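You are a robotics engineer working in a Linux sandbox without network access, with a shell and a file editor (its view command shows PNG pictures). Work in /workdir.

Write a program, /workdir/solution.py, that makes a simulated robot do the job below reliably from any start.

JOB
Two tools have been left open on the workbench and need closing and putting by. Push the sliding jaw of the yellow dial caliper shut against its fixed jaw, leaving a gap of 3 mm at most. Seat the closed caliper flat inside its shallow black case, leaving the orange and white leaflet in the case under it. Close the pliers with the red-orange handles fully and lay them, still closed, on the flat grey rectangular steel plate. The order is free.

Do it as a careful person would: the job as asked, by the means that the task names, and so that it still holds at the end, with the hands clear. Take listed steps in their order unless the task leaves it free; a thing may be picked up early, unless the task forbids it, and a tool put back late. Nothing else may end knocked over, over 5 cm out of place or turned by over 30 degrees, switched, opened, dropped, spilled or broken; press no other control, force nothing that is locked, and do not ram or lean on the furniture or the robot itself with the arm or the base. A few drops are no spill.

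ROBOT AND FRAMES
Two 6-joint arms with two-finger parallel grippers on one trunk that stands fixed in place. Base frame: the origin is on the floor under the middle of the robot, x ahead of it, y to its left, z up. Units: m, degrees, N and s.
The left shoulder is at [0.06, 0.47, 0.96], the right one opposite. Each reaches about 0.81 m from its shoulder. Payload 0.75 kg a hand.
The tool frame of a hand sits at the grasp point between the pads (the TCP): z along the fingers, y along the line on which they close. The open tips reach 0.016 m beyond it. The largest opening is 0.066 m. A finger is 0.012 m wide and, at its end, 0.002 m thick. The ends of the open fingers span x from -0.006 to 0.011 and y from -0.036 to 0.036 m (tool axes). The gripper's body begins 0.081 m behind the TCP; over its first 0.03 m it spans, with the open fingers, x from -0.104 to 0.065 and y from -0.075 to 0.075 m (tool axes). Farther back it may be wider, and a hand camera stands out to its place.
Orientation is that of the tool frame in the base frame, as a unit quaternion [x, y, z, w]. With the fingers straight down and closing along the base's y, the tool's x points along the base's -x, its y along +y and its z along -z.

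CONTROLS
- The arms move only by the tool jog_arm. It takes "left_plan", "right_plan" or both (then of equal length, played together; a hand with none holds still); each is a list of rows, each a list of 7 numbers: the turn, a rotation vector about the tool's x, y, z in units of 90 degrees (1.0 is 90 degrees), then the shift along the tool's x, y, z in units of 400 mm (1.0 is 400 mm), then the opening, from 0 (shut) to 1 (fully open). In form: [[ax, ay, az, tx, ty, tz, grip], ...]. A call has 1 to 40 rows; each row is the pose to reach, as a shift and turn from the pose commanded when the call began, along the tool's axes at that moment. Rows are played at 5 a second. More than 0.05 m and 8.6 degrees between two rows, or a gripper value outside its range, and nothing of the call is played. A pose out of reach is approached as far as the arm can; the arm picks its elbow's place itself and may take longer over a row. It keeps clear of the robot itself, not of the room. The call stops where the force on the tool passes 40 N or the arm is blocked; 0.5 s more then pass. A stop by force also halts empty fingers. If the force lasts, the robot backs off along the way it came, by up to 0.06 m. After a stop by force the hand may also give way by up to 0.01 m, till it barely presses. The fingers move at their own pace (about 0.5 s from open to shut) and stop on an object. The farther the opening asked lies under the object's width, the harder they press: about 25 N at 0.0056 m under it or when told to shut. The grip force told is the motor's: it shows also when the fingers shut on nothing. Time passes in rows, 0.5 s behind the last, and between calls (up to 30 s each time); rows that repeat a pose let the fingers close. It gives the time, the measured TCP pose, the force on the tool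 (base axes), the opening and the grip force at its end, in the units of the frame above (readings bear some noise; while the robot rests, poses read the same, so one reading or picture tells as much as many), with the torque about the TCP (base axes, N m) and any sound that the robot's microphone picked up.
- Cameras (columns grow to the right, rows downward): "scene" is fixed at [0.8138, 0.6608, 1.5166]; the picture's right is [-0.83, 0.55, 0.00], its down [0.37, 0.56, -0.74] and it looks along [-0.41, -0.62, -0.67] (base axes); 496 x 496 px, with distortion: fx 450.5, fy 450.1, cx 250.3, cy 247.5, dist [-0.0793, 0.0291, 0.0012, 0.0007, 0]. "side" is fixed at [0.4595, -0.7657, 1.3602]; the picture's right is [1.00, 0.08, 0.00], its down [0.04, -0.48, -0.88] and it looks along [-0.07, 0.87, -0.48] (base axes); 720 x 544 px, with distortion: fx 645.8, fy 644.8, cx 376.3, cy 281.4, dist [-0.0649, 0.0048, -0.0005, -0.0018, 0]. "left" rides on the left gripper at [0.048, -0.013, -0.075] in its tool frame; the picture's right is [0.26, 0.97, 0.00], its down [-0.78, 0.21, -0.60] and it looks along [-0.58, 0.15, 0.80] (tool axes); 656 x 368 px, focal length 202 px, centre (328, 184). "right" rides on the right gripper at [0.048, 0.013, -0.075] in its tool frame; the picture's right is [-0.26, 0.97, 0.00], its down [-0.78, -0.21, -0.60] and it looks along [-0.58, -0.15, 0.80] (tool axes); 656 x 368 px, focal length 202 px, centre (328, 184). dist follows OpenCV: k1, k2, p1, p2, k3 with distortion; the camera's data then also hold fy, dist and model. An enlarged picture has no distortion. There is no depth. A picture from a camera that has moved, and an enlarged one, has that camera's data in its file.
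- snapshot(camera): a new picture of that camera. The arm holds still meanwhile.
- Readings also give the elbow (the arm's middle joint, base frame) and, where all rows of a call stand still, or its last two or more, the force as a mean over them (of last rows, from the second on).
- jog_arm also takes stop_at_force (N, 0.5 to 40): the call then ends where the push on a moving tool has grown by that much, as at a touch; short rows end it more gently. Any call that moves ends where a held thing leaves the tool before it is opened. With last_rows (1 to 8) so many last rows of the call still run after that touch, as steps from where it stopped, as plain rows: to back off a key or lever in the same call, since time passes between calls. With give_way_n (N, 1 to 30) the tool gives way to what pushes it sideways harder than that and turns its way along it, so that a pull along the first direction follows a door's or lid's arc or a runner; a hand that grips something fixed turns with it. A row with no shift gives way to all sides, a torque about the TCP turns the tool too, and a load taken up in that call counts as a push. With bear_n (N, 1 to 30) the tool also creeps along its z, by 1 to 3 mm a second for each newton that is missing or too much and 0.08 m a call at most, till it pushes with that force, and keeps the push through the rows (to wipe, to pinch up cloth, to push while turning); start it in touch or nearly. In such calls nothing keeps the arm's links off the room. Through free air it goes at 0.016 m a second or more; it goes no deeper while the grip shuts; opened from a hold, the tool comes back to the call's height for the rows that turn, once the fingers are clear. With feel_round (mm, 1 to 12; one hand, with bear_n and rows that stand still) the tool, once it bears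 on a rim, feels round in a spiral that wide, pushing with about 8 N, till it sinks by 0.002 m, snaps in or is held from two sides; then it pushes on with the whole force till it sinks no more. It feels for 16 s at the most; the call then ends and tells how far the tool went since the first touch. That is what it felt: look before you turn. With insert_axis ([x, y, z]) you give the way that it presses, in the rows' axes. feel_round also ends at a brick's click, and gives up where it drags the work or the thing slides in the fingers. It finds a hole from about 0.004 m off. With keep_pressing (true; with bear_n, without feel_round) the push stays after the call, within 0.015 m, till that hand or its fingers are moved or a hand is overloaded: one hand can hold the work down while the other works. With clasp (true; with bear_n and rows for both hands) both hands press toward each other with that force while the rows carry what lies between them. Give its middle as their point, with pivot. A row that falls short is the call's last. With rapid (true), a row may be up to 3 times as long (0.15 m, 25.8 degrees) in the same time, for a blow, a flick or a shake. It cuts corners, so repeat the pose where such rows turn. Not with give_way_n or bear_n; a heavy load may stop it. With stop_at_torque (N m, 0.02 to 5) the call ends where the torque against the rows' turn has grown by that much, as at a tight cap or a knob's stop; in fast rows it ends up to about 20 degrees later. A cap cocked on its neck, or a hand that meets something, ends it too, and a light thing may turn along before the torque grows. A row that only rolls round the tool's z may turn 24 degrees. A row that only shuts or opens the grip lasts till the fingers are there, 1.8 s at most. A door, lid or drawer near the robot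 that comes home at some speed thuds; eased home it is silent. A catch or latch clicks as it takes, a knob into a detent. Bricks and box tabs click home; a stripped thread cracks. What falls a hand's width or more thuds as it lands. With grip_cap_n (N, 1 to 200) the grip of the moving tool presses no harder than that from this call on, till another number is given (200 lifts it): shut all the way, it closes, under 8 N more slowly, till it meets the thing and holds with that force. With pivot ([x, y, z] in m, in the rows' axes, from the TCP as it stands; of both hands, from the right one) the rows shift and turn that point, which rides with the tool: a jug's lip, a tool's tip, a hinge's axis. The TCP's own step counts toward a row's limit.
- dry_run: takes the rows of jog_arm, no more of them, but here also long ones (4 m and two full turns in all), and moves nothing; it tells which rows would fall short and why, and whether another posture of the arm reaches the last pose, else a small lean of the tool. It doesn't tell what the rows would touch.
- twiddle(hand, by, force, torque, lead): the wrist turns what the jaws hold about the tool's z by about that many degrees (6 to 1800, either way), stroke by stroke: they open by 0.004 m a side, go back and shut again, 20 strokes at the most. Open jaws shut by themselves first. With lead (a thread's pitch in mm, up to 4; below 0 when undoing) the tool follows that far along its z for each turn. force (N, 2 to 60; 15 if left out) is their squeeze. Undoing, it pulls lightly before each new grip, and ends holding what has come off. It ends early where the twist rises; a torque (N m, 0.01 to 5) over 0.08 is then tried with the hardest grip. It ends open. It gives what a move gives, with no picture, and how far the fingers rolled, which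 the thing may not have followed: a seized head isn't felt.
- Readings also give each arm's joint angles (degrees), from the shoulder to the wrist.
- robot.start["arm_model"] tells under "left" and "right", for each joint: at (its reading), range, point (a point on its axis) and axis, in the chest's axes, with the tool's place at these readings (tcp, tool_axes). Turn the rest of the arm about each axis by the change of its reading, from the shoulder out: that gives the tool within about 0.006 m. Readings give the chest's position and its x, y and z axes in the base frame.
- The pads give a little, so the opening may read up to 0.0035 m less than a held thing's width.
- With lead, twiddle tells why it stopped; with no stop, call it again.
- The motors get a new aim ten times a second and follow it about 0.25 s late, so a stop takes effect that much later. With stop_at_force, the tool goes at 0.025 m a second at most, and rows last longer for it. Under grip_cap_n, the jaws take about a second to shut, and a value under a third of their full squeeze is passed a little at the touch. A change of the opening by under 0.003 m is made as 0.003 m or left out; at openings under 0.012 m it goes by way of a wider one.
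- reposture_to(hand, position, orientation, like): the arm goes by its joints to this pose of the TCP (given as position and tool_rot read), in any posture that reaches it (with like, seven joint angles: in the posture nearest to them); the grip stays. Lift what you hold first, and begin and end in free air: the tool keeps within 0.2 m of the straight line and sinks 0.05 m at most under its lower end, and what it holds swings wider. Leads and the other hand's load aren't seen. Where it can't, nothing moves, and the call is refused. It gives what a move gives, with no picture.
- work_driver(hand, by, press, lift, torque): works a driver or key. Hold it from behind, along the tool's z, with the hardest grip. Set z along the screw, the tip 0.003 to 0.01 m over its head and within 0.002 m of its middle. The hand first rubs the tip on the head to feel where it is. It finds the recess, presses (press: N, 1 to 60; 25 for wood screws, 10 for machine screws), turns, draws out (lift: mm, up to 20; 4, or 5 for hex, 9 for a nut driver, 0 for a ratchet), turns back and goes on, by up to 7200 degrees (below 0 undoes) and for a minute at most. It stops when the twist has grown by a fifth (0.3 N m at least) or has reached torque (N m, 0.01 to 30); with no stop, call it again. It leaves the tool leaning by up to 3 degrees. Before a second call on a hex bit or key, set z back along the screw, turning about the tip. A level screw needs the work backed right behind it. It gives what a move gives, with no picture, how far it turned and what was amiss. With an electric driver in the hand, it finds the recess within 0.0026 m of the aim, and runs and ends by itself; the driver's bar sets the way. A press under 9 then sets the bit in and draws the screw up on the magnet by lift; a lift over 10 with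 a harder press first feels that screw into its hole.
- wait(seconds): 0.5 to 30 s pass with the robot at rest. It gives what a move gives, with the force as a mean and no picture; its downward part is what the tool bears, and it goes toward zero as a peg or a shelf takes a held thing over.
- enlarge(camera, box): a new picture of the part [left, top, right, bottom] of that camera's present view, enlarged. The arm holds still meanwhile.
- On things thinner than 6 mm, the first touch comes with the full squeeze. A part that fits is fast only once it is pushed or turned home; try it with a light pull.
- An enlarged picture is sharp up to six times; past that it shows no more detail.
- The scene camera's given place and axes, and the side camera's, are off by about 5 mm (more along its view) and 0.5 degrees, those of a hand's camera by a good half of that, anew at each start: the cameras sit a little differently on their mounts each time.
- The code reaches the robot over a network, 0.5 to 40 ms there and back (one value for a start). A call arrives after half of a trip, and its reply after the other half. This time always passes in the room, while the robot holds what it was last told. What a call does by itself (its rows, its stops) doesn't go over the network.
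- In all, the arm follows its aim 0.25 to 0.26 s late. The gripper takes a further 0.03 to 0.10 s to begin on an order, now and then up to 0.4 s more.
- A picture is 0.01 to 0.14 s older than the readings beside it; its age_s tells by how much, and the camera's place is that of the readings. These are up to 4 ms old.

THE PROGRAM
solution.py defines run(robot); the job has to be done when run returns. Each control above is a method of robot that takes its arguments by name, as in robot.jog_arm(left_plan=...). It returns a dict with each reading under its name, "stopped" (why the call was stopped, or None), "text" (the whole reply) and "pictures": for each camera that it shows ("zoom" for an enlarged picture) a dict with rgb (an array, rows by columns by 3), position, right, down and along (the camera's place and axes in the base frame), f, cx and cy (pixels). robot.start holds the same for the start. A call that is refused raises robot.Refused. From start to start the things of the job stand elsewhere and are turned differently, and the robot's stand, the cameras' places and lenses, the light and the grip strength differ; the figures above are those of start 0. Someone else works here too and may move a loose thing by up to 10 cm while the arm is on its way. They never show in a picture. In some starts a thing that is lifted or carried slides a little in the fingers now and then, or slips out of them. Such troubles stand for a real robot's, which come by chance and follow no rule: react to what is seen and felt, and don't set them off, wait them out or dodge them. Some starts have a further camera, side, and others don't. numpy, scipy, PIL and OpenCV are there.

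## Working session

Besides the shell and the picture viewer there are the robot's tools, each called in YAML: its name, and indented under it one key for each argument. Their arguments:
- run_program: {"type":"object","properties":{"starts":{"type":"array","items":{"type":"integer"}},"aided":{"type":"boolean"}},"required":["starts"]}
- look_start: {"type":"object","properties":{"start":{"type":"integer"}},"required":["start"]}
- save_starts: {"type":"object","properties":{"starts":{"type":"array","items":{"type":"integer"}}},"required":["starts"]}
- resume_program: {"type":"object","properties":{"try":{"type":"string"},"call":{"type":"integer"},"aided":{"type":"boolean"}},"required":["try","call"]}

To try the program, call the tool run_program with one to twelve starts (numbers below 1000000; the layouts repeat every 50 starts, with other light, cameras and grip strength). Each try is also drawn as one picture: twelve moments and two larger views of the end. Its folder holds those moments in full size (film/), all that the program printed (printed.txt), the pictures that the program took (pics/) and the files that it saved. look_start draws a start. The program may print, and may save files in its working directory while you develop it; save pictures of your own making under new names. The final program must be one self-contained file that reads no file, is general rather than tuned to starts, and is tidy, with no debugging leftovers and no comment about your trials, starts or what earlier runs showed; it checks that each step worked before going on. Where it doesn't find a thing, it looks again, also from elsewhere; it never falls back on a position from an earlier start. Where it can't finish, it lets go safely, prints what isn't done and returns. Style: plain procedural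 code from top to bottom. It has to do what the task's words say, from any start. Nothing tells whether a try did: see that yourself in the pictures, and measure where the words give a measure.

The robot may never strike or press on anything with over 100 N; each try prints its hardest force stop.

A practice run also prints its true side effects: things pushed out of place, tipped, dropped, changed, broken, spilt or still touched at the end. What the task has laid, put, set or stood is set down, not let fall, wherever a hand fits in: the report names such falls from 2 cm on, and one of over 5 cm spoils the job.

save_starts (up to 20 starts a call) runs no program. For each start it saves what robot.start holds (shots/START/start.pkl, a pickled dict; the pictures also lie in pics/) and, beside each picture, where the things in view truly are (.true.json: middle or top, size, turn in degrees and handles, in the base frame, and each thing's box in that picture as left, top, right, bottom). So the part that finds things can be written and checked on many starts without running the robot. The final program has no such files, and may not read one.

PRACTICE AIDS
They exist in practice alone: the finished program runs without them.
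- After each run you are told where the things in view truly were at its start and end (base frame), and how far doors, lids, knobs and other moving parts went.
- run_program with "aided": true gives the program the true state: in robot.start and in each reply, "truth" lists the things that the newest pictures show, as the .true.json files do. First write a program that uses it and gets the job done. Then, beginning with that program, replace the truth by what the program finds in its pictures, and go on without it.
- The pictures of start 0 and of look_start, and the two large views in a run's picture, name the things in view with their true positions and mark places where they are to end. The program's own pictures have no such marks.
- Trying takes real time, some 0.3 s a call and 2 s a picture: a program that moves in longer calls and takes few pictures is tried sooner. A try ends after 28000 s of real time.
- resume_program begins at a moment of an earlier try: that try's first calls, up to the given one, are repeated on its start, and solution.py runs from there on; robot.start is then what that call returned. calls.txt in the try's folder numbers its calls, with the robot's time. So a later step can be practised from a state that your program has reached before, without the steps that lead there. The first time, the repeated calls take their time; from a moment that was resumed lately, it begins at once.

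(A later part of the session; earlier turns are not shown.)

```bash
cd /workdir && ls && cat build.sh && wc -l src/*.py && cat src/a_geom.py src/b_models.py
```

```text
base.py
build.sh
exp1.py
exp2.py
fiterr.py
mk.py
mont.py
off.py
ov.py
pics
rect.py
replay.py
rp.py
rs.py
runs
shots
solution.py
src
src_v1
start0
stic.py
stic2.py
summ.py
t_cal.py
t_feat.py
t_find.py
t_finger.py
t_gap.py
t_lag.py
t_like.py
t_loose.py
t_ov.py
t_ov2.py
t_plan.py
t_shape.py
t_shape2.py
t_shape3.py
t_top.py
truepose.py
v
views.pkl
#!/bin/sh
cd /workdir; cat src/[a-y]_*.py src/z_dbg.py src/z_log.py > solution.py; python -c "import ast;ast.parse(open('solution.py').read())"
  156 src/a_geom.py
  241 src/b_models.py
  143 src/c_calib.py
   78 src/d_find.py
  144 src/e_move.py
  129 src/f_look.py
   76 src/g_plan.py
  278 src/h_work.py
   16 src/z_dbg.py
   24 src/z_log.py
 1285 total
"""Shut a dial caliper and seat it in its case; shut a pair of pliers and lay them on a steel plate.

The scene camera maps the grain of the bench top. Each hand picture is matched against that map, which
tells where the hand truly is and calibrates the arms and the scene camera as the work goes on.
Things are found by fitting the outlines of simple solid models to the pictures.
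Lengths are in metres, angles in degrees, poses are 4 x 4 matrices in the base frame.
"""
import cv2
import numpy as np
from scipy.optimize import least_squares
from scipy.spatial.transform import Rotation

MM = 0.001
BENCH = 0.86                                    # height of the bench top
AREA = (0.18, 0.88, -0.50, 0.56)                # the part of the bench that is looked at: x from, to, y from, to
SIDE = {"left": 1, "right": -1}
UPPER_ARM, FOREARM, WRIST_TO_TCP = 0.3059, 0.300, 0.200
TIPS = np.array([0.0035, 0, 0.016])             # the point between the fingertips, in the tool frame
FULL_OPENING = 0.066
NEAREST = 0.012                                 # solids closer to a camera than this are left out of its view


# ---------------------------------------------------------------- geometry

def rotation(vector):
    return cv2.Rodrigues(np.radians(np.array(vector, float)))[0]


def rotation_vector(matrix):
    return Rotation.from_matrix(matrix[:3, :3]).as_rotvec(degrees=True)


def frame(position=(0, 0, 0), turn=(0, 0, 0)):
    pose = np.eye(4)
    pose[:3, :3] = rotation(turn)
    pose[:3, 3] = position
    return pose


def displaced(pose, shift=(0, 0, 0), turn=(0, 0, 0)):
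    """The pose shifted along, and turned in place about, the base axes."""
    result = pose.copy()
    result[:3, :3] = rotation(turn) @ pose[:3, :3]
    result[:3, 3] += shift
    return result


def raised(pose, height):
    return displaced(pose, (0, 0, height))


def transform(pose, points):
    return np.asarray(points, float) @ pose[:3, :3].T + pose[:3, 3]


def heading(vector):
    return np.degrees(np.arctan2(vector[1], vector[0]))


def wrapped(angle, period=360):
    return (angle + period / 2) % period - period / 2


def flat_pose(x, y, yaw, z=BENCH):
    return frame((x, y, z), (0, 0, yaw))


def tool_pose(tips, yaw, lean=0.0):
    """The fingers point down at `tips`, with the hand camera behind them as seen along `yaw`.

    A positive lean points the fingers ahead and lowers the camera's side of the hand."""
    return frame(tips, (0, 0, yaw)) @ frame(turn=(0, 180 - lean, 0)) @ frame(-TIPS)


def tips_of(tool):
    return transform(tool, TIPS)


# ---------------------------------------------------------------- cameras

def given_pose(picture):
    pose = np.eye(4)
    pose[:3, :3] = Rotation.from_matrix(np.stack([picture[k] for k in ("right", "down", "along")], 1)).as_matrix()
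    pose[:3, 3] = picture["position"]
    return pose


def make_view(picture, pose, hidden=()):
    """A picture with its camera's pose and the solids that hide part of it."""
    lens = np.array([[picture["f"], 0, picture["cx"] - 0.5], [0, picture["f"], picture["cy"] - 0.5], [0, 0, 1]])
    return {"rgb": np.ascontiguousarray(picture["rgb"]), "lens": lens, "pose": pose, "hidden": hidden, "maps": {}}


def project(view, points):
    """Pixels and depths of points."""
    local = (np.asarray(points, float) - view["pose"][:3, 3]) @ view["pose"][:3, :3]
    depth = local[..., 2]
    return (local @ view["lens"].T)[..., :2] / np.maximum(depth, 1e-4)[..., None], depth


def plane_to_picture(lens, pose, z=BENCH):
    """Homography from (x, y) on a level plane to pixels."""
    return lens @ pose[:3, :3].T @ np.column_stack([(1, 0, 0), (0, 1, 0), np.array([0, 0, z]) - pose[:3, 3]])


def apply_homography(matrix, points):
    mapped = np.asarray(points, float) @ matrix[:, :2].T + matrix[:, 2]
    return mapped[..., :2] / mapped[..., 2:]


def grid_to_plane(area, cell):
    return np.array([[cell, 0, area[0]], [0, cell, area[2]], [0, 0, 1]])


def unwarp(image, homography, size):
    """The image resampled on a grid, and each cell's distance from the image's border (0 outside)."""
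    height, width = image.shape[:2]
    columns, rows = np.meshgrid(np.arange(size[0]), np.arange(size[1]))
    mapped = (np.stack([columns, rows], -1) @ homography[:, :2].T + homography[:, 2]).astype(np.float32)
    u, v = np.moveaxis(mapped[..., :2] / np.maximum(mapped[..., 2:], 1e-4), -1, 0)
    inside = np.minimum(np.minimum(u, width - 1 - u), np.minimum(v, height - 1 - v))
    return cv2.remap(image, u, v, cv2.INTER_LINEAR), np.maximum(inside, 0) * (mapped[..., 2] > 0)


def top_view(views, area, cell, z=BENCH):
    """The views blended into one picture from above (columns along x, rows along y), and where it is known."""
    size = (int((area[1] - area[0]) / cell), int((area[3] - area[2]) / cell))
    total, weight = np.zeros((size[1], size[0], 3), np.float32), np.zeros((size[1], size[0]), np.float32)
    for view in views:
        homography = plane_to_picture(view["lens"], view["pose"], z) @ grid_to_plane(area, cell)
        image, inside = unwarp(view["rgb"], homography, size)
        clear = np.ones(view["rgb"].shape[:2], np.uint8)
        for pixels, depth in (project(view, solid) for solid in view["hidden"]):
            if depth.min() > NEAREST:
                cv2.fillConvexPoly(clear, cv2.convexHull(pixels.astype(np.int32)), 0)
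        inside = inside * np.maximum(unwarp(clear, homography, size)[0], 0.01)
        total += image * inside[..., None] ** 2
        weight += inside ** 2
    return total / np.maximum(weight, 1e-6)[..., None], weight > 0


def colour_map(rgb, colour):
    """How strongly each pixel shows one of the models' colours."""
    red, green, blue = np.moveaxis(rgb.astype(np.float32), -1, 0)
    total = red + green + blue + 30
    if colour == "yellow":
        return (green - blue - 0.5 * np.maximum(red - 1.45 * green, 0)) / total * 5
    if colour == "red":
        return (red - green) / total * 2.5
    if colour == "grey":
        return (blue - red) / total * 5 + 0.6 * np.abs(np.log(total / np.percentile(total, 65)))
    if colour == "white":
        return np.log(total) * 0.6
    return -np.log(total) * 0.6


# ---------------------------------------------------------------- solid models
# A model is a list of (colour, corners of a convex solid), lowest first, in the thing's own frame,
# whose origin lies on the surface that it rests on. The figures in this section are in millimetres.

def prism(outline, low, high):
    return np.array([(x, y, z) for z in (low, high) for x, y in outline], float) * MM


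def block(x0, x1, y0, y1, low, high):
    return prism([(x0, y0), (x1, y0), (x1, y1), (x0, y1)], low, high)


def circle(x, y, radius, corners=24):
    angles = np.linspace(0, 2 * np.pi, corners, endpoint=False)
    return np.column_stack([x + radius * np.cos(angles), y + radius * np.sin(angles)])


def caliper_model(gap):
    """x runs along the beam from the fixed jaw to the tail; the jaws point to -y."""
    face = -96.5 + gap / MM
    model = [("yellow", block(x, x + 50.75, 9.3, 25.8, 2.2, 3.9)) for x in np.arange(4) * 50.75 - 96.5]
    return model + [
        ("yellow", block(106.5, 112.2, 9.3, 25.8, 0, 5.7)),
        ("yellow", prism([(-112.5, 32.2), (-96.5, 32.2), (-96.5, -32.2), (-100.6, -32.2), (-112.5, -0.4)], 0, 5.7)),
        ("yellow", prism([(face, 6.5), (face + 16.3, 6.5), (face + 3.5, -32.2), (face, -32.2)], 0, 5.7)),
        ("plain", block(face, face + 58, 6.5, 28.5, 0.5, 7.5)),
        ("plain", prism(circle(face + 51, 30.5, 6, 8), 1, 7)),
        ("plain", prism(circle(face + 26, 14.6, 20), 7.5, 11.4)),
        ("white", prism(circle(face + 26, 14.6, 18.4), 11.4, 11.5))]


def pliers_model(gap):
    """The origin lies under the pivot, x points to the nose, and `gap` is the angle between the halves."""
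    spine = [(-28.5, 8.5, 5.9), (-42, 9.6, 7), (-62, 13.2, 6.2), (-90, 13.3, 6.1), (-112, 10.2, 4.9), (-116, 9.8, 2.7)]
    rings = [np.array([(x, y + radius * c, 6.5 + radius * s) for c, s in circle(0, 0, 1, 12)]) * MM
             for x, y, radius in spine]
    steel, handles = [], []
    for side in (1, -1):
        half = frame(turn=(0, 0, -side * gap / 2)) @ np.diag([1, side, 1, 1])
        jaw = prism([(0, 0), (36.2, 0), (36.2, -3.7), (11.8, -11.4), (0, -11.1)], 3, 10)
        steel += [("plain", transform(half, solid)) for solid in (jaw, block(-29, 0, -3, 10, 2, 11))]
        guard = prism([(-28.3, 8), (-29, 21), (-45.8, 13.7)], 2.3, 10.7)
        handles += [("red", transform(half, solid)) for solid in [*map(np.vstack, zip(rings, rings[1:])), guard]]
    return steel + handles


def case_model(_):
    corner = circle(0, 0, 8.5, 16)[:5] + (113, 35.5)
    end = np.vstack([corner, corner * (1, -1), [(81, 44), (81, -44)]])
    solids = [block(x, x + 54, -44, 44, 4, 10.7) for x in (-81, -27, 27)]
    solids += [prism(end * (side, 1), 4, 10.7) for side in (1, -1)]
    return [("black", solid) for solid in solids]


def plate_model(_):
    return [("grey", block(x, x + 80, y, y + 55, 5.5, 6)) for x in (-80, 0) for y in (-55, 0)]


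def finger_model(opening):
    """The ends of the two fingers in the tool frame."""
    inner = opening / MM / 2
    waist = block(-11.9, 14.2, inner + 2.9, inner + 16.2, -15, -15)
    end = np.vstack([block(-1.3, 8.3, inner, inner + 1.6, 16, 16), waist])
    root = np.vstack([waist, block(-17, 18, inner + 3, inner + 26, -30, -30)])
    return [(colour, solid * (1, side, 1)) for colour, solid in (("black", end), ("hidden", root)) for side in (1, -1)]


MODELS = {"caliper": caliper_model, "pliers": pliers_model, "case": case_model, "plate": plate_model}
DIAL = np.array([-70.5, 14.6, 12]) * MM         # the needle's hub on the shut caliper
DIAL_TURN = 10 * MM                             # the jaw's travel for one turn of the needle
MIDDLE = {"caliper": np.zeros(3), "pliers": np.array([-0.04, 0, 0])}
TARGET = {"caliper": "case", "pliers": "plate"}
SEAT = {"case": 4.5 * MM, "plate": 6 * MM}      # how high above the bench a thing lies in or on it
ROOM = {"case": (0.1185, 0.041), "plate": (0.080, 0.055)}                # half the length and width of the seat


# ---------------------------------------------------------------- fitting outlines

COLOURS = ("yellow", "white", "red", "black", "grey", "plain", "hidden")
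GOOD = 0.78                                     # with this share of its outline on edges, a fit needs no second try


def placed(model, pose):
    return [(colour, transform(pose, corners)) for colour, corners in model]


def all_corners(model):
    return np.vstack([corners for _, corners in model])


def outline_samples(view, model):
    """Points on the visible outlines: their two corners, the share between these, the normal and the colour."""
    height, width = view["rgb"].shape[:2]
    labels = np.full((height, width), 255, np.uint8)
    samples, offset = [], 0
    for colour, corners in model + [("hidden", solid) for solid in view["hidden"]]:
        pixels, depth = project(view, corners)
        offset += len(corners)
        if depth.min() < NEAREST:
            continue
        hull = cv2.convexHull(pixels.astype(np.float32), returnPoints=False).ravel()
        cv2.fillConvexPoly(labels, np.round(pixels[hull] * 16).astype(np.int32), COLOURS.index(colour), shift=4)
        if colour in ("plain", "hidden"):
            continue
        for first, second in zip(hull, np.roll(hull, -1)):
            edge = pixels[second] - pixels[first]
            length = np.hypot(*edge)
            if length > 1:
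                count = int(min(np.ceil(length / 4), 80))
                share = (np.arange(count) + 0.5) / count
                samples.append(np.column_stack([
                    share, np.tile([first + offset - len(corners), second + offset - len(corners),
                                    edge[1] / length, -edge[0] / length, COLOURS.index(colour)], (count, 1))]))
    table = np.vstack(samples) if samples else np.zeros((0, 6))
    found = {"share": table[:, :1], "ends": table[:, 1:3].astype(int), "normal": table[:, 3:5],
             "colour": table[:, 5].astype(int)}
    pixels = sample_pixels(view, found, all_corners(model))
    keep = np.all((pixels > 3) & (pixels < (width - 4, height - 4)), axis=1)
    for step in (-2, 2):
        u, v = np.clip(np.round(pixels + step * found["normal"]), 0, (width - 1, height - 1)).astype(int).T
        same = labels[v, u] == found["colour"]
        keep &= same if step < 0 else ~same & (labels[v, u] != COLOURS.index("hidden"))
    return {key: value[keep] for key, value in found.items()}


def sample_pixels(view, samples, corners):
    ends = corners[samples["ends"]]
    return project(view, ends[:, 0] + samples["share"] * (ends[:, 1] - ends[:, 0]))[0]


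def nearest_edges(view, samples, pixels, reach):
    """How far along its normal each sample's colour ends, and how clear that edge is (0 to 1)."""
    steps = np.arange(-np.ceil(reach) - 2, np.ceil(reach) + 2.1, 0.5)
    line = (pixels[:, None] + steps[None, :, None] * samples["normal"][:, None]).astype(np.float32)
    profile = np.zeros(line.shape[:2], np.float32)
    for index in np.unique(samples["colour"]):
        colour, chosen = COLOURS[index], samples["colour"] == index
        if colour not in view["maps"]:
            view["maps"][colour] = colour_map(cv2.GaussianBlur(view["rgb"].astype(np.float32), (0, 0), 0.7), colour)
        profile[chosen] = cv2.remap(view["maps"][colour], line[chosen, :, 0], line[chosen, :, 1], cv2.INTER_LINEAR,
                                    borderMode=cv2.BORDER_REPLICATE)
    fall, steps = profile[:, :-4] - profile[:, 4:], steps[2:-2]
    before, middle, after = fall[:, :-2], fall[:, 1:-1], fall[:, 2:]
    merit = np.sqrt(np.clip(middle, 0, None)) * ((middle >= before) & (middle > after))
    best = np.argmax(merit * np.exp(-0.5 * (steps[1:-1] / reach) ** 2), axis=1)
    before, middle, after, merit = (a[np.arange(len(best)), best] for a in (before, middle, after, merit))
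    between = np.clip(0.5 * (before - after) / np.minimum(before - 2 * middle + after, -1e-6), -0.5, 0.5)
    return steps[1:-1][best] + 0.5 * between, np.clip(middle / 0.06 - 1, 0, 1) * (merit > 0)


def fit_outlines(views, build, spread, search):
    """Fit the values of `build` (0 at first, expected within `spread`) to the views.

    Returns the values, the share of the visible outline that lies on edges, and that outline's length."""
    spread = np.array(spread, float)
    values = np.zeros(len(spread))
    share = length = 0.0
    reaches = [search] + [r for r in (12 * MM, 8 * MM, 5 * MM, 3 * MM, 2 * MM) if r < search] + [1.2 * MM] * 3
    for reach in reaches:
        model = build(values * spread)
        corners = all_corners(model)
        nudged = [all_corners(build((values + 0.01 * unit) * spread)) for unit in np.eye(len(spread))]
        slopes, misses, weights, scales, sizes = [], [], [], [], []
        for view in views:
            samples = outline_samples(view, model)
            if len(samples["share"]) == 0:
                continue
            pixels = sample_pixels(view, samples, corners)
            pixel_size = project(view, corners[samples["ends"][:, 0]])[1] / view["lens"][0, 0]
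            reach_pixels = np.clip(reach / np.median(pixel_size), 2.0, 40)
            miss, weight = nearest_edges(view, samples, pixels, reach_pixels)
            slopes.append(np.column_stack([((sample_pixels(view, samples, other) - pixels) * samples["normal"]).sum(1)
                                           for other in nudged]) / 0.01)
            misses.append(miss)
            weights.append(weight)
            scales.append(np.full(len(miss), reach_pixels / 3))
            sizes.append(pixel_size)
        if not slopes:
            return values * spread, 0.0, 0.0
        slope, miss, weight, scale, size = map(np.concatenate, (slopes, misses, weights, scales, sizes))
        step = np.zeros(len(spread))
        for widen in (3, 2, 1.5, 1, 1, 1):
            trust = 0.3 * weight / (1 + ((miss - slope @ step) / (scale * widen)) ** 2) ** 2 / scale ** 2
            step = np.linalg.solve(slope.T * trust @ slope + np.eye(len(spread)), slope.T @ (trust * miss) - values)
        values += step
        share = np.mean(weight * (np.abs(miss - slope @ step) < np.maximum(1.2, 1.2 * MM / size)))
        length = 4 * size.sum()
    return values * spread, share, length


def fit_model(views, name, guess, search, loose, gap_spread):
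    free = [5 * MM, 6, 6] if loose else [1e-6] * 3

    def pose_of(values):
        return displaced(guess["pose"], values[[0, 1, 4]], values[[5, 6, 2]])

    values, share, length = fit_outlines(
        views, lambda v: placed(MODELS[name](guess["gap"] + v[3]), pose_of(v)),
        [0.02, 0.02, 10, gap_spread] + free, search)
    return {"pose": pose_of(values), "gap": guess["gap"] + values[3], "share": share, "length": length}


def read_dial(view, caliper):
    """The gap that the dial's needle shows, but for whole turns. None if the needle isn't clear."""
    rays = np.array([circle(0, 0, radius, 120)[:, ::-1] for radius in np.linspace(4, 11, 15)]) * MM
    rays = np.dstack([rays, np.zeros(rays.shape[:2])]) + DIAL + (caliper["gap"], 0, 0)
    pixels = project(view, transform(caliper["pose"], rays))[0].astype(np.float32)
    light = cv2.remap(view["rgb"].astype(np.float32).mean(-1), pixels, None, cv2.INTER_LINEAR).mean(0) + 1
    darkness = 1 - light / np.minimum(np.roll(light, 8), np.roll(light, -8))
    needle = np.argmax(darkness)
    rivals = np.roll(darkness, -needle)[8:-8]
    return needle / 120 * DIAL_TURN if darkness[needle] > max(0.08, 2.5 * rivals.max()) else None


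def fit_thing(views, name, guess, search, loose=False):
    """Fit a thing that lies as guessed or, if `loose`, at any height and slant. A caliper's gap is read off its dial."""
    thing = fit_model(views, name, guess, search, loose, {"caliper": 0.03, "pliers": 15}.get(name, 1e-6))
    reading = read_dial(views[0], thing) if name == "caliper" and thing["share"] > 0.4 else None
    if reading is None:
        return thing
    gaps = [gap for gap in reading + DIAL_TURN * np.arange(-1, 14) if gap > -MM and abs(gap - thing["gap"]) < 14 * MM]
    fits = [fit_model(views, name, {"pose": thing["pose"] @ frame((thing["gap"] - gap, 0, 0)), "gap": gap},
                      3 * MM, loose, 1e-6) for gap in gaps]
    return max(fits, key=lambda fit: fit["share"] - 4 * abs(fit["gap"] - guess["gap"]), default=thing)


def fit_loosely(views, name, guess):
    """Fit a thing at any height and slant, starting from poses round the guess till one of them fits well."""
    chance = np.random.default_rng(0)
    best = fit_thing(views, name, guess, 8 * MM, loose=True)
    for _ in range(40):
        if best["share"] > GOOD:
            break
        start = best if best["share"] > 0.4 and chance.random() < 0.5 else guess
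        pose = start["pose"] @ frame(chance.normal(0, (8 * MM, 5 * MM, 6 * MM)), chance.normal(0, (7, 9, 6)))
        thing = fit_thing(views, name, dict(start, pose=pose), 8 * MM, loose=True)
        if thing["share"] > best["share"] + 0.02 and thing["length"] > 0.6 * best["length"]:
            best = thing
    return best
```

```bash
cd /workdir && cat src/c_calib.py src/d_find.py src/e_move.py
```

```text
# ---------------------------------------------------------------- where the hands truly are
# The errors are: shift and turn of the scene camera (6), then for each arm the offsets of its joints (6)
# and the shift and turn of its hand (6). The play of a hand (6) is what is left over in its last picture.

ERROR_SPREAD = np.array([8 * MM] * 3 + [0.6] * 3 + ([0.7, 0.7, 0.8, 2, 2, 3] + [2.5 * MM] * 3 + [0.7] * 3) * 2)
PLAY_SPREAD = np.array([0.7 * MM] * 3 + [0.15] * 3)
MAP_CELL = 0.7 * MM
PATCH = 18                                      # half the width of a matched patch of grain, in cells


def read_pose(reading, hand):
    pose = frame(reading[hand + "_position"])
    pose[:3, :3] = Rotation.from_quat(reading[hand + "_tool_rot"]).as_matrix()
    return pose


def joint_motions(job, hand):
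    """Shift of the TCP and turn of the tool per degree of each joint, as the arm stands."""
    model, angles = job["arm_model"][hand], job["reading"][hand + "_joint angles"]
    chain, tcp, motions = frame(job["reading"]["chest position"]), job["reading"][hand + "_position"], []
    for joint in (0, 1, 3, 4, 5, 6):
        axis, point = np.array(model["axis"][joint]), np.array(model["point"][joint])
        along = chain[:3, :3] @ axis
        motions.append(np.r_[np.radians(np.cross(along, tcp - transform(chain, point))), along])
        chain = chain @ frame(point, axis * (angles[joint] - model["at"][joint])) @ frame(-point)
    return np.array(motions)


def corrected_tool(pose, motions, hand, errors, play):
    own = errors[6:18] if hand == "left" else errors[18:30]
    change = own[:6] @ motions + play
    return displaced(pose @ frame(own[6:9], own[9:]), change[:3], change[3:])


def true_tool(job, hand):
    return corrected_tool(read_pose(job["reading"], hand), joint_motions(job, hand), hand, job["errors"],
                          job["play"][hand])


def true_scene_pose(job, errors):
    return displaced(job["scene_pose"], errors[:3], errors[3:6])


def finger_shadows(opening):
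    """Solids in the tool frame that cover the fingers generously."""
    inner = opening / MM / 2 - 0.5
    finger = np.vstack([block(-3, 10, inner, inner + 4, 17, 17), block(-15, 17, inner + 2, inner + 21, -20, -20)])
    root = np.vstack([block(-15, 17, inner + 2, inner + 21, -20, -20), block(-23, 22, inner + 3, inner + 50, -42, -42)])
    knuckle = block(-36, 14, inner + 3, inner + 60, -40, -72)
    return [solid * (1, side, 1) for solid in (finger, root, knuckle) for side in (1, -1)]


def hand_view(job, hand, picture):
    tool = true_tool(job, hand)
    hidden = [transform(tool, solid) for solid in finger_shadows(job["reading"][hand + "_opening"])]
    return make_view(picture, tool @ job["mount"][hand], hidden)


def calibrate_mount(job, hand, picture):
    """Set the hand camera's place from where it sees the open fingertips."""
    view = make_view(picture, job["mount"][hand])
    fingers = finger_model(job["reading"][hand + "_opening"])
    shift, share, _ = fit_outlines([view], lambda v: placed(fingers, frame(v)), [5 * MM] * 3, 12 * MM)
    if share > 0.6:
        job["mount"][hand] = displaced(job["mount"][hand], -shift)
    return share > 0.6


def grain(image):
    grey = np.log(image.astype(np.float32).mean(-1) + 5)
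    return np.clip(cv2.GaussianBlur(grey, (0, 0), 1) - cv2.GaussianBlur(grey, (0, 0), 5), -0.05, 0.05)


def looks_like_wood(image):
    red, green, blue = np.moveaxis(cv2.GaussianBlur(image.astype(np.float32), (0, 0), 1.5) + 3, -1, 0)
    return (red > 55) & (blue > 0.33 * red) & (blue < 0.92 * red) & (green > 0.6 * red)


def map_to_bench(job, errors):
    """Homography from the cells of the grain map to true places on the bench."""
    given, true = (plane_to_picture(np.eye(3), pose) for pose in (job["scene_pose"], true_scene_pose(job, errors)))
    return np.linalg.solve(true, given) @ grid_to_plane(AREA, MAP_CELL)


def match_grain(job, view, search):
    """Cells of the grain map and the pixels of the view that show the same spots."""
    homography = plane_to_picture(view["lens"], view["pose"]) @ map_to_bench(job, job["errors"])
    height, width = job["grain"].shape
    image, inside = unwarp(view["rgb"], homography, (width, height))
    usable = cv2.erode((looks_like_wood(image) & (inside > 1)).astype(np.uint8), np.ones((2 * PATCH + 5,) * 2))
    seen, border = grain(image), PATCH + search
    cells = np.array([(u, v) for u in range(border, width - border, 12) for v in range(border, height - border, 12)
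                      if usable[v, u]]).reshape(-1, 2)
    distance = np.linalg.norm(apply_homography(map_to_bench(job, job["errors"]), cells) - view["pose"][:2, 3], axis=1)
    cells = cells[distance < 2 * (view["pose"][2, 3] - BENCH)]
    pairs = []
    for u, v in cells[::len(cells) // 200 + 1]:
        scores = cv2.matchTemplate(job["grain"][v - border:v + border + 1, u - border:u + border + 1],
                                   seen[v - PATCH:v + PATCH + 1, u - PATCH:u + PATCH + 1], cv2.TM_CCOEFF_NORMED)
        _, best, _, (i, j) = cv2.minMaxLoc(scores)
        if best > 0.4 and 0 < min(i, j) and max(i, j) < 2 * search:
            fine = [0.5 * (a - b) / min(a - 2 * best + b, -1e-6)
                    for a, b in (scores[j, [i - 1, i + 1]], scores[[j - 1, j + 1], i])]
            pairs.append((u, v, u + i - search + fine[0], v + j - search + fine[1]))
    pairs = np.array(pairs, float).reshape(-1, 4)
    if len(pairs) >= 15:
        _, agree = cv2.findHomography(pairs[:, :2].copy(), pairs[:, 2:].copy(), cv2.RANSAC, 1 + search / 25)
        if agree is not None and agree.sum() >= max(15, 0.35 * len(pairs)):
            pairs = pairs[agree.ravel() > 0]
            return pairs[:, 2:], apply_homography(homography, pairs[:, :2])
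    return None


def locate_hand(job, hand, picture):
    """Improve the errors and the hand's play by a picture of its camera. Tells whether the grain matched."""
    pose, motions = read_pose(job["reading"], hand), joint_motions(job, hand)
    before, information = job["errors"], job["information"]
    root, values = np.linalg.cholesky(information).T, np.zeros(36)
    job["play"][hand] = np.zeros(6)
    matched = False
    for search in (20 if job["fixes"][hand] > 2 else 55, 4):
        view = hand_view(job, hand, picture)
        match = match_grain(job, view, search)
        if match is None:
            break
        cells, pixels = match

        def misses(v):
            errors = before + v[:30] * ERROR_SPREAD
            camera = corrected_tool(pose, motions, hand, errors, v[30:] * PLAY_SPREAD) @ job["mount"][hand]
            expected = apply_homography(plane_to_picture(view["lens"], camera) @ map_to_bench(job, errors), cells)
            miss = (expected - pixels).ravel()
            miss = miss / (1 + (miss / 1.5) ** 2) ** 0.25 * min(2.0, 10 / np.sqrt(len(cells)))
            return np.r_[root @ v[:30], v[30:], miss]

        result = least_squares(misses, values, method="lm", max_nfev=1200)
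        values, matched = result.x, True
        job["errors"], job["play"][hand] = before + values[:30] * ERROR_SPREAD, values[30:] * PLAY_SPREAD
        job["information"] = np.linalg.inv(np.linalg.inv(result.jac.T @ result.jac)[:30, :30])
    job["fixes"][hand] += matched
    return matched


# ---------------------------------------------------------------- finding things on the bench

SEARCH_CELL = 2 * MM
GAPS = {"caliper": (0.06, 0.03, 0.0), "pliers": (30, 15, 0), "case": (0,), "plate": (0,)}
SURE = {"caliper": 0.6, "pliers": 0.6, "case": 0.5, "plate": 0.5}       # share of an outline that has to match


def blurred(image, cells):
    return cv2.GaussianBlur(image.astype(np.float32), (0, 0), cells)


def likeness(image, known, name):
    """Two maps from 0 to 1: how much each cell of a top view looks like the thing, and like what may lie round it."""
    wood = np.median(image[known & looks_like_wood(image)], axis=0)

    def above_wood(colour, full):
        return np.clip((colour_map(image, colour) - colour_map(wood, colour)) / full, 0, 1) * known

    if name in ("caliper", "pliers"):
        like = above_wood("yellow", 0.4) if name == "caliper" else above_wood("red", 0.7)
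        return like, 1 - like
    orange, dark = above_wood("red", 0.25), above_wood("black", 0.5)
    if name == "case":
        near_leaflet = np.clip(cv2.blur(cv2.erode(orange, np.ones((5, 5))), (131, 131)) / 0.004, 0, 1)
        return dark * near_leaflet, (1 - dark) * known
    red, _, blue = np.moveaxis((image + 4) / (wood + 4), -1, 0)
    bluer = np.log(blue / red)
    mottling = np.clip(np.abs(blurred(bluer, 0.8) - blurred(bluer, 3)) / 0.015, 0, 1)
    mottled = cv2.morphologyEx(np.clip(blurred(mottling, 2.5) / 0.3 - 0.8, 0, 1), cv2.MORPH_OPEN, np.ones((9, 9)))
    grey = np.clip(blurred(bluer, 2) / 0.12 - 0.3, 0, 1) * np.clip(2.6 - 3 * blurred(bluer, 2), 0, 1)
    like = mottled * grey * np.clip(red / 0.12 - 1.5, 0, 1) * known
    unlike_wood = np.maximum.reduce([np.clip(bluer / 0.25, 0, 1), orange, above_wood("black", 0.7), ~known])
    return like, 1 - np.maximum(like, 0.5 * unlike_wood)


def stencils(name, gap, yaw):
    """Weights for the mean over the thing (of the case: its rim) and for the mean over a band round it."""
    half = int(0.14 / SEARCH_CELL)
    shape, body = np.zeros((2, 2 * half + 1, 2 * half + 1), np.uint8)
    for colour, corners in placed(MODELS[name](gap), flat_pose(0, 0, yaw)):
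        hull = cv2.convexHull(np.round((corners[:, :2] / SEARCH_CELL + half) * 16).astype(np.int32))
        cv2.fillConvexPoly(shape, hull, int(colour not in ("plain", "white")), shift=4)
        cv2.fillConvexPoly(body, hull, 1, shift=4)
    band = cv2.dilate(body, np.ones((11, 11))) > cv2.dilate(shape, np.ones((3, 3)))
    if name == "case":
        shape = shape > cv2.erode(shape, np.ones((7, 7)))
    return shape / shape.sum(), band / band.sum()


def likely_places(views, name, count=4):
    """The best few guesses at where a thing lies."""
    image, known = top_view(views, AREA, SEARCH_CELL, BENCH + 6 * MM)
    if not np.any(known & looks_like_wood(image)):
        return []
    maps, found = np.float32(likeness(image, known, name)), []
    for gap in GAPS[name]:
        for yaw in np.arange(0, 180 if name in ("case", "plate") else 360, 4.0):
            on, beside = (cv2.filter2D(layer, -1, weights, borderType=cv2.BORDER_CONSTANT)
                          for layer, weights in zip(maps, stencils(name, gap, yaw)))
            scores = on + beside - 1
            for _ in range(2):
                _, score, _, cell = cv2.minMaxLoc(scores)
                cv2.circle(scores, cell, 25, 0, -1)
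                x, y = apply_homography(grid_to_plane(AREA, SEARCH_CELL), cell)
                found.append({"pose": flat_pose(x, y, yaw), "gap": gap, "score": score})
    best = []
    for guess in sorted(found, key=lambda g: -g["score"]):
        if len(best) < count and guess["score"] > 0.12 and not any(alike(guess, other, name) for other in best):
            best.append(guess)
    return best


def alike(one, other, name, distance=0.015, angle=15):
    period = 180 if name in ("case", "plate") else 360
    return (np.linalg.norm((one["pose"] - other["pose"])[:2, 3]) < distance
            and abs(wrapped(heading(one["pose"][:, 0]) - heading(other["pose"][:, 0]), period)) < angle)


# ---------------------------------------------------------------- moving the arms

LONGEST_SPAN = 0.601                            # from shoulder to wrist, with the elbow still a little bent


def shoulder_of(hand):
    return np.array([0.06, 0.47 * SIDE[hand], 0.96])


def posture(hand, tool):
    """For a pose of the tool: the wrist's distance and bearing from the shoulder, its pitch and its roll."""
    wrist = transform(tool, (0, 0, -WRIST_TO_TCP)) - shoulder_of(hand)
    span = np.linalg.norm(wrist)
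    bend = np.arccos(np.clip((span ** 2 + FOREARM ** 2 - UPPER_ARM ** 2) / (2 * span * FOREARM), -1, 1))
    forearm = rotation((0, 0, heading(wrist))) @ rotation((0, np.degrees(bend - np.arcsin(wrist[2] / span)), 0))
    turn = forearm.T @ tool[:3, :3] @ rotation((0, -90, 0))
    roll = np.degrees(np.arctan2(turn[0, 1], turn[0, 2]))
    return span, heading(wrist), np.degrees(np.arccos(np.clip(turn[0, 0], -1, 1))), roll


def strain(hand, tool):
    """About 0 for an easy pose, 1 for one at the limits of the arm, and soon much more beyond them."""
    span, _, pitch, roll = posture(hand, tool)
    shares = np.array([(span - 0.50) / 0.095, (0.30 - span) / 0.06, (pitch - 100) / 18, (35 - pitch) / 20,
                       (abs(roll) - 140) / 25])
    return np.sum(np.maximum(shares, 0) ** 3 + 30 * np.maximum(shares - 1, 0))


def yaw_change(hand, start, end):
    """The turn about the vertical from one pose to another, the way round that the wrist's roll allows."""
    (_, bearing0, _, roll0), (_, bearing1, _, roll1) = posture(hand, start), posture(hand, end)
    rough = (bearing1 - roll1) - (bearing0 - roll0)
    return rough + wrapped(heading(end[:, 1]) - heading(start[:, 1]) - rough)


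def play_rows(job, hand, poses, openings):
    """One call of jog_arm through these commanded poses. Tells whether it ran to its end."""
    steps = [np.linalg.inv(job["aim"][hand]) @ pose for pose in poses]
    rows = [[*map(float, rotation_vector(step) / 90), *map(float, step[:3, 3] / 0.4), float(opening / FULL_OPENING)]
            for step, opening in zip(steps, openings)]
    job["reading"] = job["robot"].jog_arm(**{hand + "_plan": rows})
    job["aim"][hand] = read_pose(job["reading"], hand) if job["reading"]["stopped"] else poses[-1]
    job["opening"][hand] = openings[-1]
    return not job["reading"]["stopped"]


def poses_between(hand, start, end, step, turn_step):
    """Poses of the tool after `start` and up to `end`, with the fingertips on a straight line."""
    yaw = yaw_change(hand, start, end)
    rest = rotation_vector(rotation((0, 0, -yaw)) @ end[:3, :3] @ start[:3, :3].T)
    shift = tips_of(end) - tips_of(start)
    count = int(max(np.linalg.norm(shift) / step, (abs(yaw) + np.linalg.norm(rest)) / turn_step)) + 1
    return [nudged(nudged(start, turn=share * rest), share * shift, (0, 0, share * yaw))
            for share in np.arange(1, count + 1) / count]


def command(job, hand, aim, step=0.03):
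    """Take the commanded pose to `aim`. Tells whether nothing stopped the arm."""
    poses = poses_between(hand, job["aim"][hand], aim, step, 7)
    return all(play_rows(job, hand, poses[k:k + 20], [job["opening"][hand]] * 20) for k in range(0, len(poses), 20))


def difference(pose, target):
    """Shift of the fingertips and turn, in base axes, from one pose of the tool to another."""
    return tips_of(target) - tips_of(pose), rotation_vector(target[:3, :3] @ pose[:3, :3].T)


def nudged(tool, shift=(0, 0, 0), turn=(0, 0, 0)):
    """The pose of the tool shifted along the base axes and turned about its fingertips."""
    return displaced(tool @ frame(TIPS), shift, turn) @ frame(-TIPS)


def within_reach(hand, tool):
    """The pose, drawn back toward the shoulder as far as the arm needs it."""
    while posture(hand, tool)[0] > LONGEST_SPAN:
        tool = displaced(tool, rotation((0, 0, posture(hand, tool)[1])) @ (-2 * MM, 0, 0))
    return tool


def go_to(job, hand, target, step=0.03):
    """Command the pose that is read when the hand truly is at `target`."""
    misreading = difference(true_tool(job, hand), read_pose(job["reading"], hand))
    return command(job, hand, within_reach(hand, nudged(target, *misreading)), step)


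def shift_by(job, hand, shift, step=0.03):
    return command(job, hand, displaced(job["aim"][hand], shift), step)


def steer_to(job, hand, target, step=0.008, gain=1.0):
    """Move the commanded pose by what the hand lacks to `target`, so that the joints' friction stays allowed for."""
    shift, turn = difference(true_tool(job, hand), target)
    return command(job, hand, nudged(job["aim"][hand], shift * (gain, gain, 1), turn * gain), step)


def height_of(job, hand):
    return tips_of(true_tool(job, hand))[2] - BENCH


def height_over(job, hand, target):
    return difference(target, true_tool(job, hand))[0][2]


def sink(job, hand, target, down_to=-10 * MM):
    """Sink in short steps, keeping over `target`, till the hand rests on something or is `down_to` above the target.

    Returns how far above the target it has stopped."""
    resting = 0
    for count in range(40):
        above = height_over(job, hand, target)
        borne = job["reading"][hand + "_wrist_force"][2] > (8 if above < 6 * MM else 15)
        if above < down_to or resting >= 2 and borne:
            break
        astray = np.hypot(*difference(target, true_tool(job, hand))[0][:2]) > 2.5 * MM
        step = 1 * MM if astray and 12 * MM < above < 30 * MM and count < 8 else np.clip(above / 3, 2.2 * MM, 9 * MM)
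        if not steer_to(job, hand, within_reach(hand, raised(target, above - step)), gain=0.2 if resting else 0.7):
            break
        st(job, hand, '  sink', target)
        resting = resting + 1 if step > 2 * MM and above - height_over(job, hand, target) < 0.7 * MM else 0
    return height_over(job, hand, target)


def set_opening(job, hand, opening, rows=1):
    """Move the fingers, in as many rows as given."""
    start = np.clip(job["reading"][hand + "_opening"], 0, FULL_OPENING)
    openings = [*np.linspace(start, opening, rows + 1)[1:], opening]
    return play_rows(job, hand, [job["aim"][hand]] * len(openings), openings)


def rise_to(job, hand, height, step=0.02):
    """Up, till the fingertips are about so high above the bench."""
    for _ in range(3):
        missing = height - height_of(job, hand)
        if missing > 4 * MM:
            lag = job["aim"][hand][2, 3] - read_pose(job["reading"], hand)[2, 3]
            command(job, hand, within_reach(hand, raised(job["aim"][hand], missing + max(0.012 - lag, 0))), step)


def park(job, hand):
    """Take the hand up and back, out of the cameras' view of the bench."""
    rise_to(job, hand, 0.10)
    go_to(job, hand, tool_pose((0.15, 0.21 * SIDE[hand], BENCH + 0.19), -30 * SIDE[hand]), step=0.04)
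```

```bash
cd /workdir && cat src/f_look.py src/g_plan.py
```

```text
# ---------------------------------------------------------------- looking

def arm_shadows(job):
    """Solids that cover both hands and forearms."""
    solids = []
    for hand in SIDE:
        tool = true_tool(job, hand)
        body = [block(-104, 65, -75, 75, -81, -111), block(-45, 75, -45, 45, -50, -230)]
        solids += [transform(tool, solid) for solid in finger_shadows(job["reading"][hand + "_opening"]) + body]
        joints = transform(tool, (0, 0, -WRIST_TO_TCP)), job["reading"][hand + "_elbow"]
        solids.append(np.vstack([block(-30, 30, -30, 30, -30, 30) + joint for joint in joints]))
    return solids


def zoom_picture(job, centre, half):
    """An enlarged picture of the scene camera round a place on the bench, or None if it is out of view."""
    whole = job["robot"].start["pictures"]["scene"]
    corners = block(-half / MM, half / MM, -half / MM, half / MM, 0, 0) + (centre[0], centre[1], BENCH)
    pixels, _ = project(make_view(whole, true_scene_pose(job, job["errors"])), corners)
    size = whole["rgb"].shape[1::-1]
    low, high = (np.clip(corner, 0, size).astype(int).tolist() for corner in (pixels.min(0), pixels.max(0)))
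    if min(high[0] - low[0], high[1] - low[1]) < 20:
        return None
    return job["robot"].enlarge(camera="scene", box=low + high)["pictures"]["zoom"]


def scene_views(job, centres, half=0.13):
    pictures = [zoom_picture(job, centre, half) for centre in centres]
    return [make_view(picture, true_scene_pose(job, job["errors"]), arm_shadows(job)) for picture in pictures if picture]


def overview(job):
    return scene_views(job, [(0.5, -0.2), (0.5, 0.25)], 0.27)


def look_by_hand(job, hand):
    """A view of the hand's camera, which also tells where the hand truly is."""
    job["reading"] = job["robot"].wait(seconds=0.5)
    picture = job["robot"].snapshot(camera=hand)["pictures"][hand]
    locate_hand(job, hand, picture)
    return hand_view(job, hand, picture)


def is_sure(name, thing):
    return thing["share"] > SURE[name] and thing["length"] > 0.15


def levelled(job, name, thing):
    """The thing laid level: on its target if its middle is over that, else on the bench."""
    pose, height = thing["pose"], BENCH
    target = job["seen"].get(TARGET.get(name))
    if target and np.all(np.abs(transform(np.linalg.inv(target["pose"]) @ pose, MIDDLE[name])[:2]) < ROOM[TARGET[name]]):
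        height += SEAT[TARGET[name]]
    return dict(thing, pose=flat_pose(pose[0, 3], pose[1, 3], heading(pose[:, 0]), height))


def fit_lying(job, views, name, guess):
    """Fit a thing that lies level, or else one that is propped up on something."""
    thing = fit_thing(views, name, levelled(job, name, guess), 8 * MM)
    if name in TARGET and thing["share"] < GOOD:
        propped = fit_loosely(views, name, guess)
        thing = fit_thing(views, name, levelled(job, name, propped), 8 * MM)
        if propped["share"] > thing["share"] + 0.1:
            return dict(propped, propped=True)
    return thing


def views_from_above(job):
    """The bench as both hands' cameras see it from high up."""
    views = []
    for hand, side in SIDE.items():
        go_to(job, hand, tool_pose((0.40, 0.20 * side, BENCH + 0.19), 0, -10), step=0.04)
        views.append(look_by_hand(job, hand))
        park(job, hand)
    return views


def likeliest(job, views, name):
    """The best fit at the places where the thing seems to lie and where it was last seen, or None."""
    guesses = likely_places(views, name) + ([dict(job["seen"][name], score=0.5)] if name in job["seen"] else [])
    fits = [dict(guess, **fit_thing(views, name, levelled(job, name, guess), 12 * MM)) for guess in guesses]
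    for f in fits: say('   cand', name, f['score'], show(f))
    return max(fits, key=lambda thing: thing["share"] + thing["score"], default=None)


def find(job, name, wide_views):
    """Find a thing with the scene camera or, failing that, with the hands' cameras. None if neither shows it."""
    for by_hands in (False, True):
        views = views_from_above(job) if by_hands else []
        thing = likeliest(job, views or wide_views, name)
        if thing:
            thing = fit_lying(job, views + scene_views(job, [thing["pose"][:3, 3]]), name, thing)
            say('find', name, show(thing)); tt(job, name)
            if is_sure(name, thing):
                job["seen"][name] = thing
                return thing
    return None


def new_job(robot):
    """All that is known so far: the last reading, the calibration, and what was last commanded and seen."""
    start = robot.start
    job = {"robot": robot, "reading": start, "arm_model": start["arm_model"],
           "errors": np.zeros(30), "information": np.eye(30), "scene_pose": given_pose(start["pictures"]["scene"]),
           "seen": {}, "laid": {}, "aim": {}, "opening": {}, "mount": {}, "play": {}, "fixes": {}}
    for hand in SIDE:
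        job["aim"][hand], job["opening"][hand] = read_pose(start, hand), FULL_OPENING
        job["mount"][hand] = np.linalg.inv(job["aim"][hand]) @ given_pose(start["pictures"][hand])
        job["play"][hand], job["fixes"][hand] = np.zeros(6), 0
    return job


def calibrate(job):
    """Clear the view, map the bench's grain and show it to both hands' cameras from several poses."""
    for hand in SIDE:
        park(job, hand)
    tiles = [(x, y) for x in (0.38, 0.62) for y in (-0.28, -0.05, 0.18, 0.38)]
    job["grain"] = grain(top_view(scene_views(job, tiles, 0.14), AREA, MAP_CELL)[0])
    for hand, side in SIDE.items():
        mounted = calibrate_mount(job, hand, job["robot"].start["pictures"][hand])
        for x, y, height, yaw, lean in ((0.42, 0.17, 0.15, -20, 20), (0.38, 0.10, 0.12, -100, 15),
                                        (0.40, 0.22, 0.11, 60, 10), (0.46, 0.14, 0.10, -40, 25)):
            go_to(job, hand, tool_pose((x, y * side, BENCH + height), yaw * side, lean), step=0.04)
            look_by_hand(job, hand)
            mounted = mounted or calibrate_mount(job, hand, job["robot"].snapshot(camera=hand)["pictures"][hand])
        say('calibrated', hand, mounted, job['fixes'][hand])
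        park(job, hand)


# ---------------------------------------------------------------- choosing grips and places

LEANS = {"caliper": range(-20, 41, 5), "pliers": range(-15, 43, 3)}
GRIP_HEIGHT = 6.4 * MM
COST_LIMIT = 30


def grip_place(name, thing):
    """The frame, on the surface under the thing, where it is gripped.

    That is the caliper's dial. Open pliers fit the hand only near their joint; shut ones are held behind the guards."""
    if name == "caliper":
        return thing["pose"] @ frame((DIAL[0] + thing["gap"], DIAL[1], 0))
    return thing["pose"] @ frame((np.interp(thing["gap"], (5, 25), (-0.046, -0.031)), 0, 0))


def grip_pose(name, thing, grip):
    """The tool across the thing, with the lowest edge of the fingertips on the surface."""
    side, lean = grip
    lowest = 4.8 * MM * abs(np.sin(np.radians(lean)))
    ahead = (GRIP_HEIGHT - lowest) * np.tan(np.radians(lean))
    return grip_place(name, thing) @ frame(turn=(0, 0, side)) @ tool_pose((ahead, 0, lowest), 0, lean)


def overhang(name, thing, target):
    """How far the thing's outline reaches beyond the seat; below 0 if it has room all round."""
    corners = transform(np.linalg.inv(target["pose"]) @ thing["pose"], all_corners(MODELS[name](thing["gap"])))
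    return np.max(np.abs(corners[:, :2]) - ROOM[TARGET[name]])


def goals_on(name, target):
    """The ways in which the shut thing may lie on its target, each with a cost."""
    seat = raised(target["pose"], SEAT[TARGET[name]])
    if name == "caliper":
        return [(seat @ frame(turn=(0, 0, yaw)) @ frame((0, -3 * MM, 0)), 0.0) for yaw in (0, 180)]
    goals = []
    outline = all_corners(pliers_model(0))
    for yaw in range(0, 360, 5):
        for x in np.arange(-30, 31, 10) * MM:
            for y in np.arange(-20, 21, 10) * MM:
                pose = frame((x, y, 0), (0, 0, yaw)) @ frame(-MIDDLE["pliers"])
                beyond = np.max(np.abs(transform(pose, outline)[:, :2]) - ROOM["plate"])
                if beyond < 0.04:
                    goals.append((seat @ pose, np.hypot(x, y) / 0.05 + max(beyond + 0.003, 0) / 0.01))
    return goals


def best_goal(hand, hold, goals):
    """The cost and pose of the best goal for a thing in whose frame the tool has the pose `hold`."""
    cost, best = np.inf, None
    for pose, own_cost in goals:
        if own_cost >= cost:
            break
        total = own_cost + strain(hand, raised(pose @ hold, 0.02))
        if total < cost:
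            cost, best = total, pose
    return cost, best


def plan_move(name, thing, target):
    """The cheapest hand, grip and goal, or None if no hand gets at both the thing and its target."""
    yaw = heading(thing["pose"][:, 0])
    goals = sorted([(pose, cost + abs(wrapped(heading(pose[:, 0]) - yaw)) / 500) for pose, cost in goals_on(name, target)],
                   key=lambda goal: goal[1])
    plans = []
    for hand in SIDE:
        for grip in [(side, lean) for side in (0, 180) for lean in LEANS[name]]:
            tools = [grip_pose(name, state, grip) for state in (thing, dict(thing, gap=0.0))]
            cost = max(strain(hand, raised(tool, 0.02)) for tool in tools) + ((grip[1] - 8) / 30) ** 2
            cost += max(tools[0][0, 0], 0) * (max(grip[1] - 20, 0) / 8) ** 2
            if cost < COST_LIMIT:
                goal_cost, goal = best_goal(hand, np.linalg.inv(thing["pose"]) @ tools[1], goals)
                plans.append({"cost": cost + goal_cost, "hand": hand, "grip": grip, "goal": goal})
    return min([plan for plan in plans if plan["cost"] < COST_LIMIT], key=lambda plan: plan["cost"], default=None)
```

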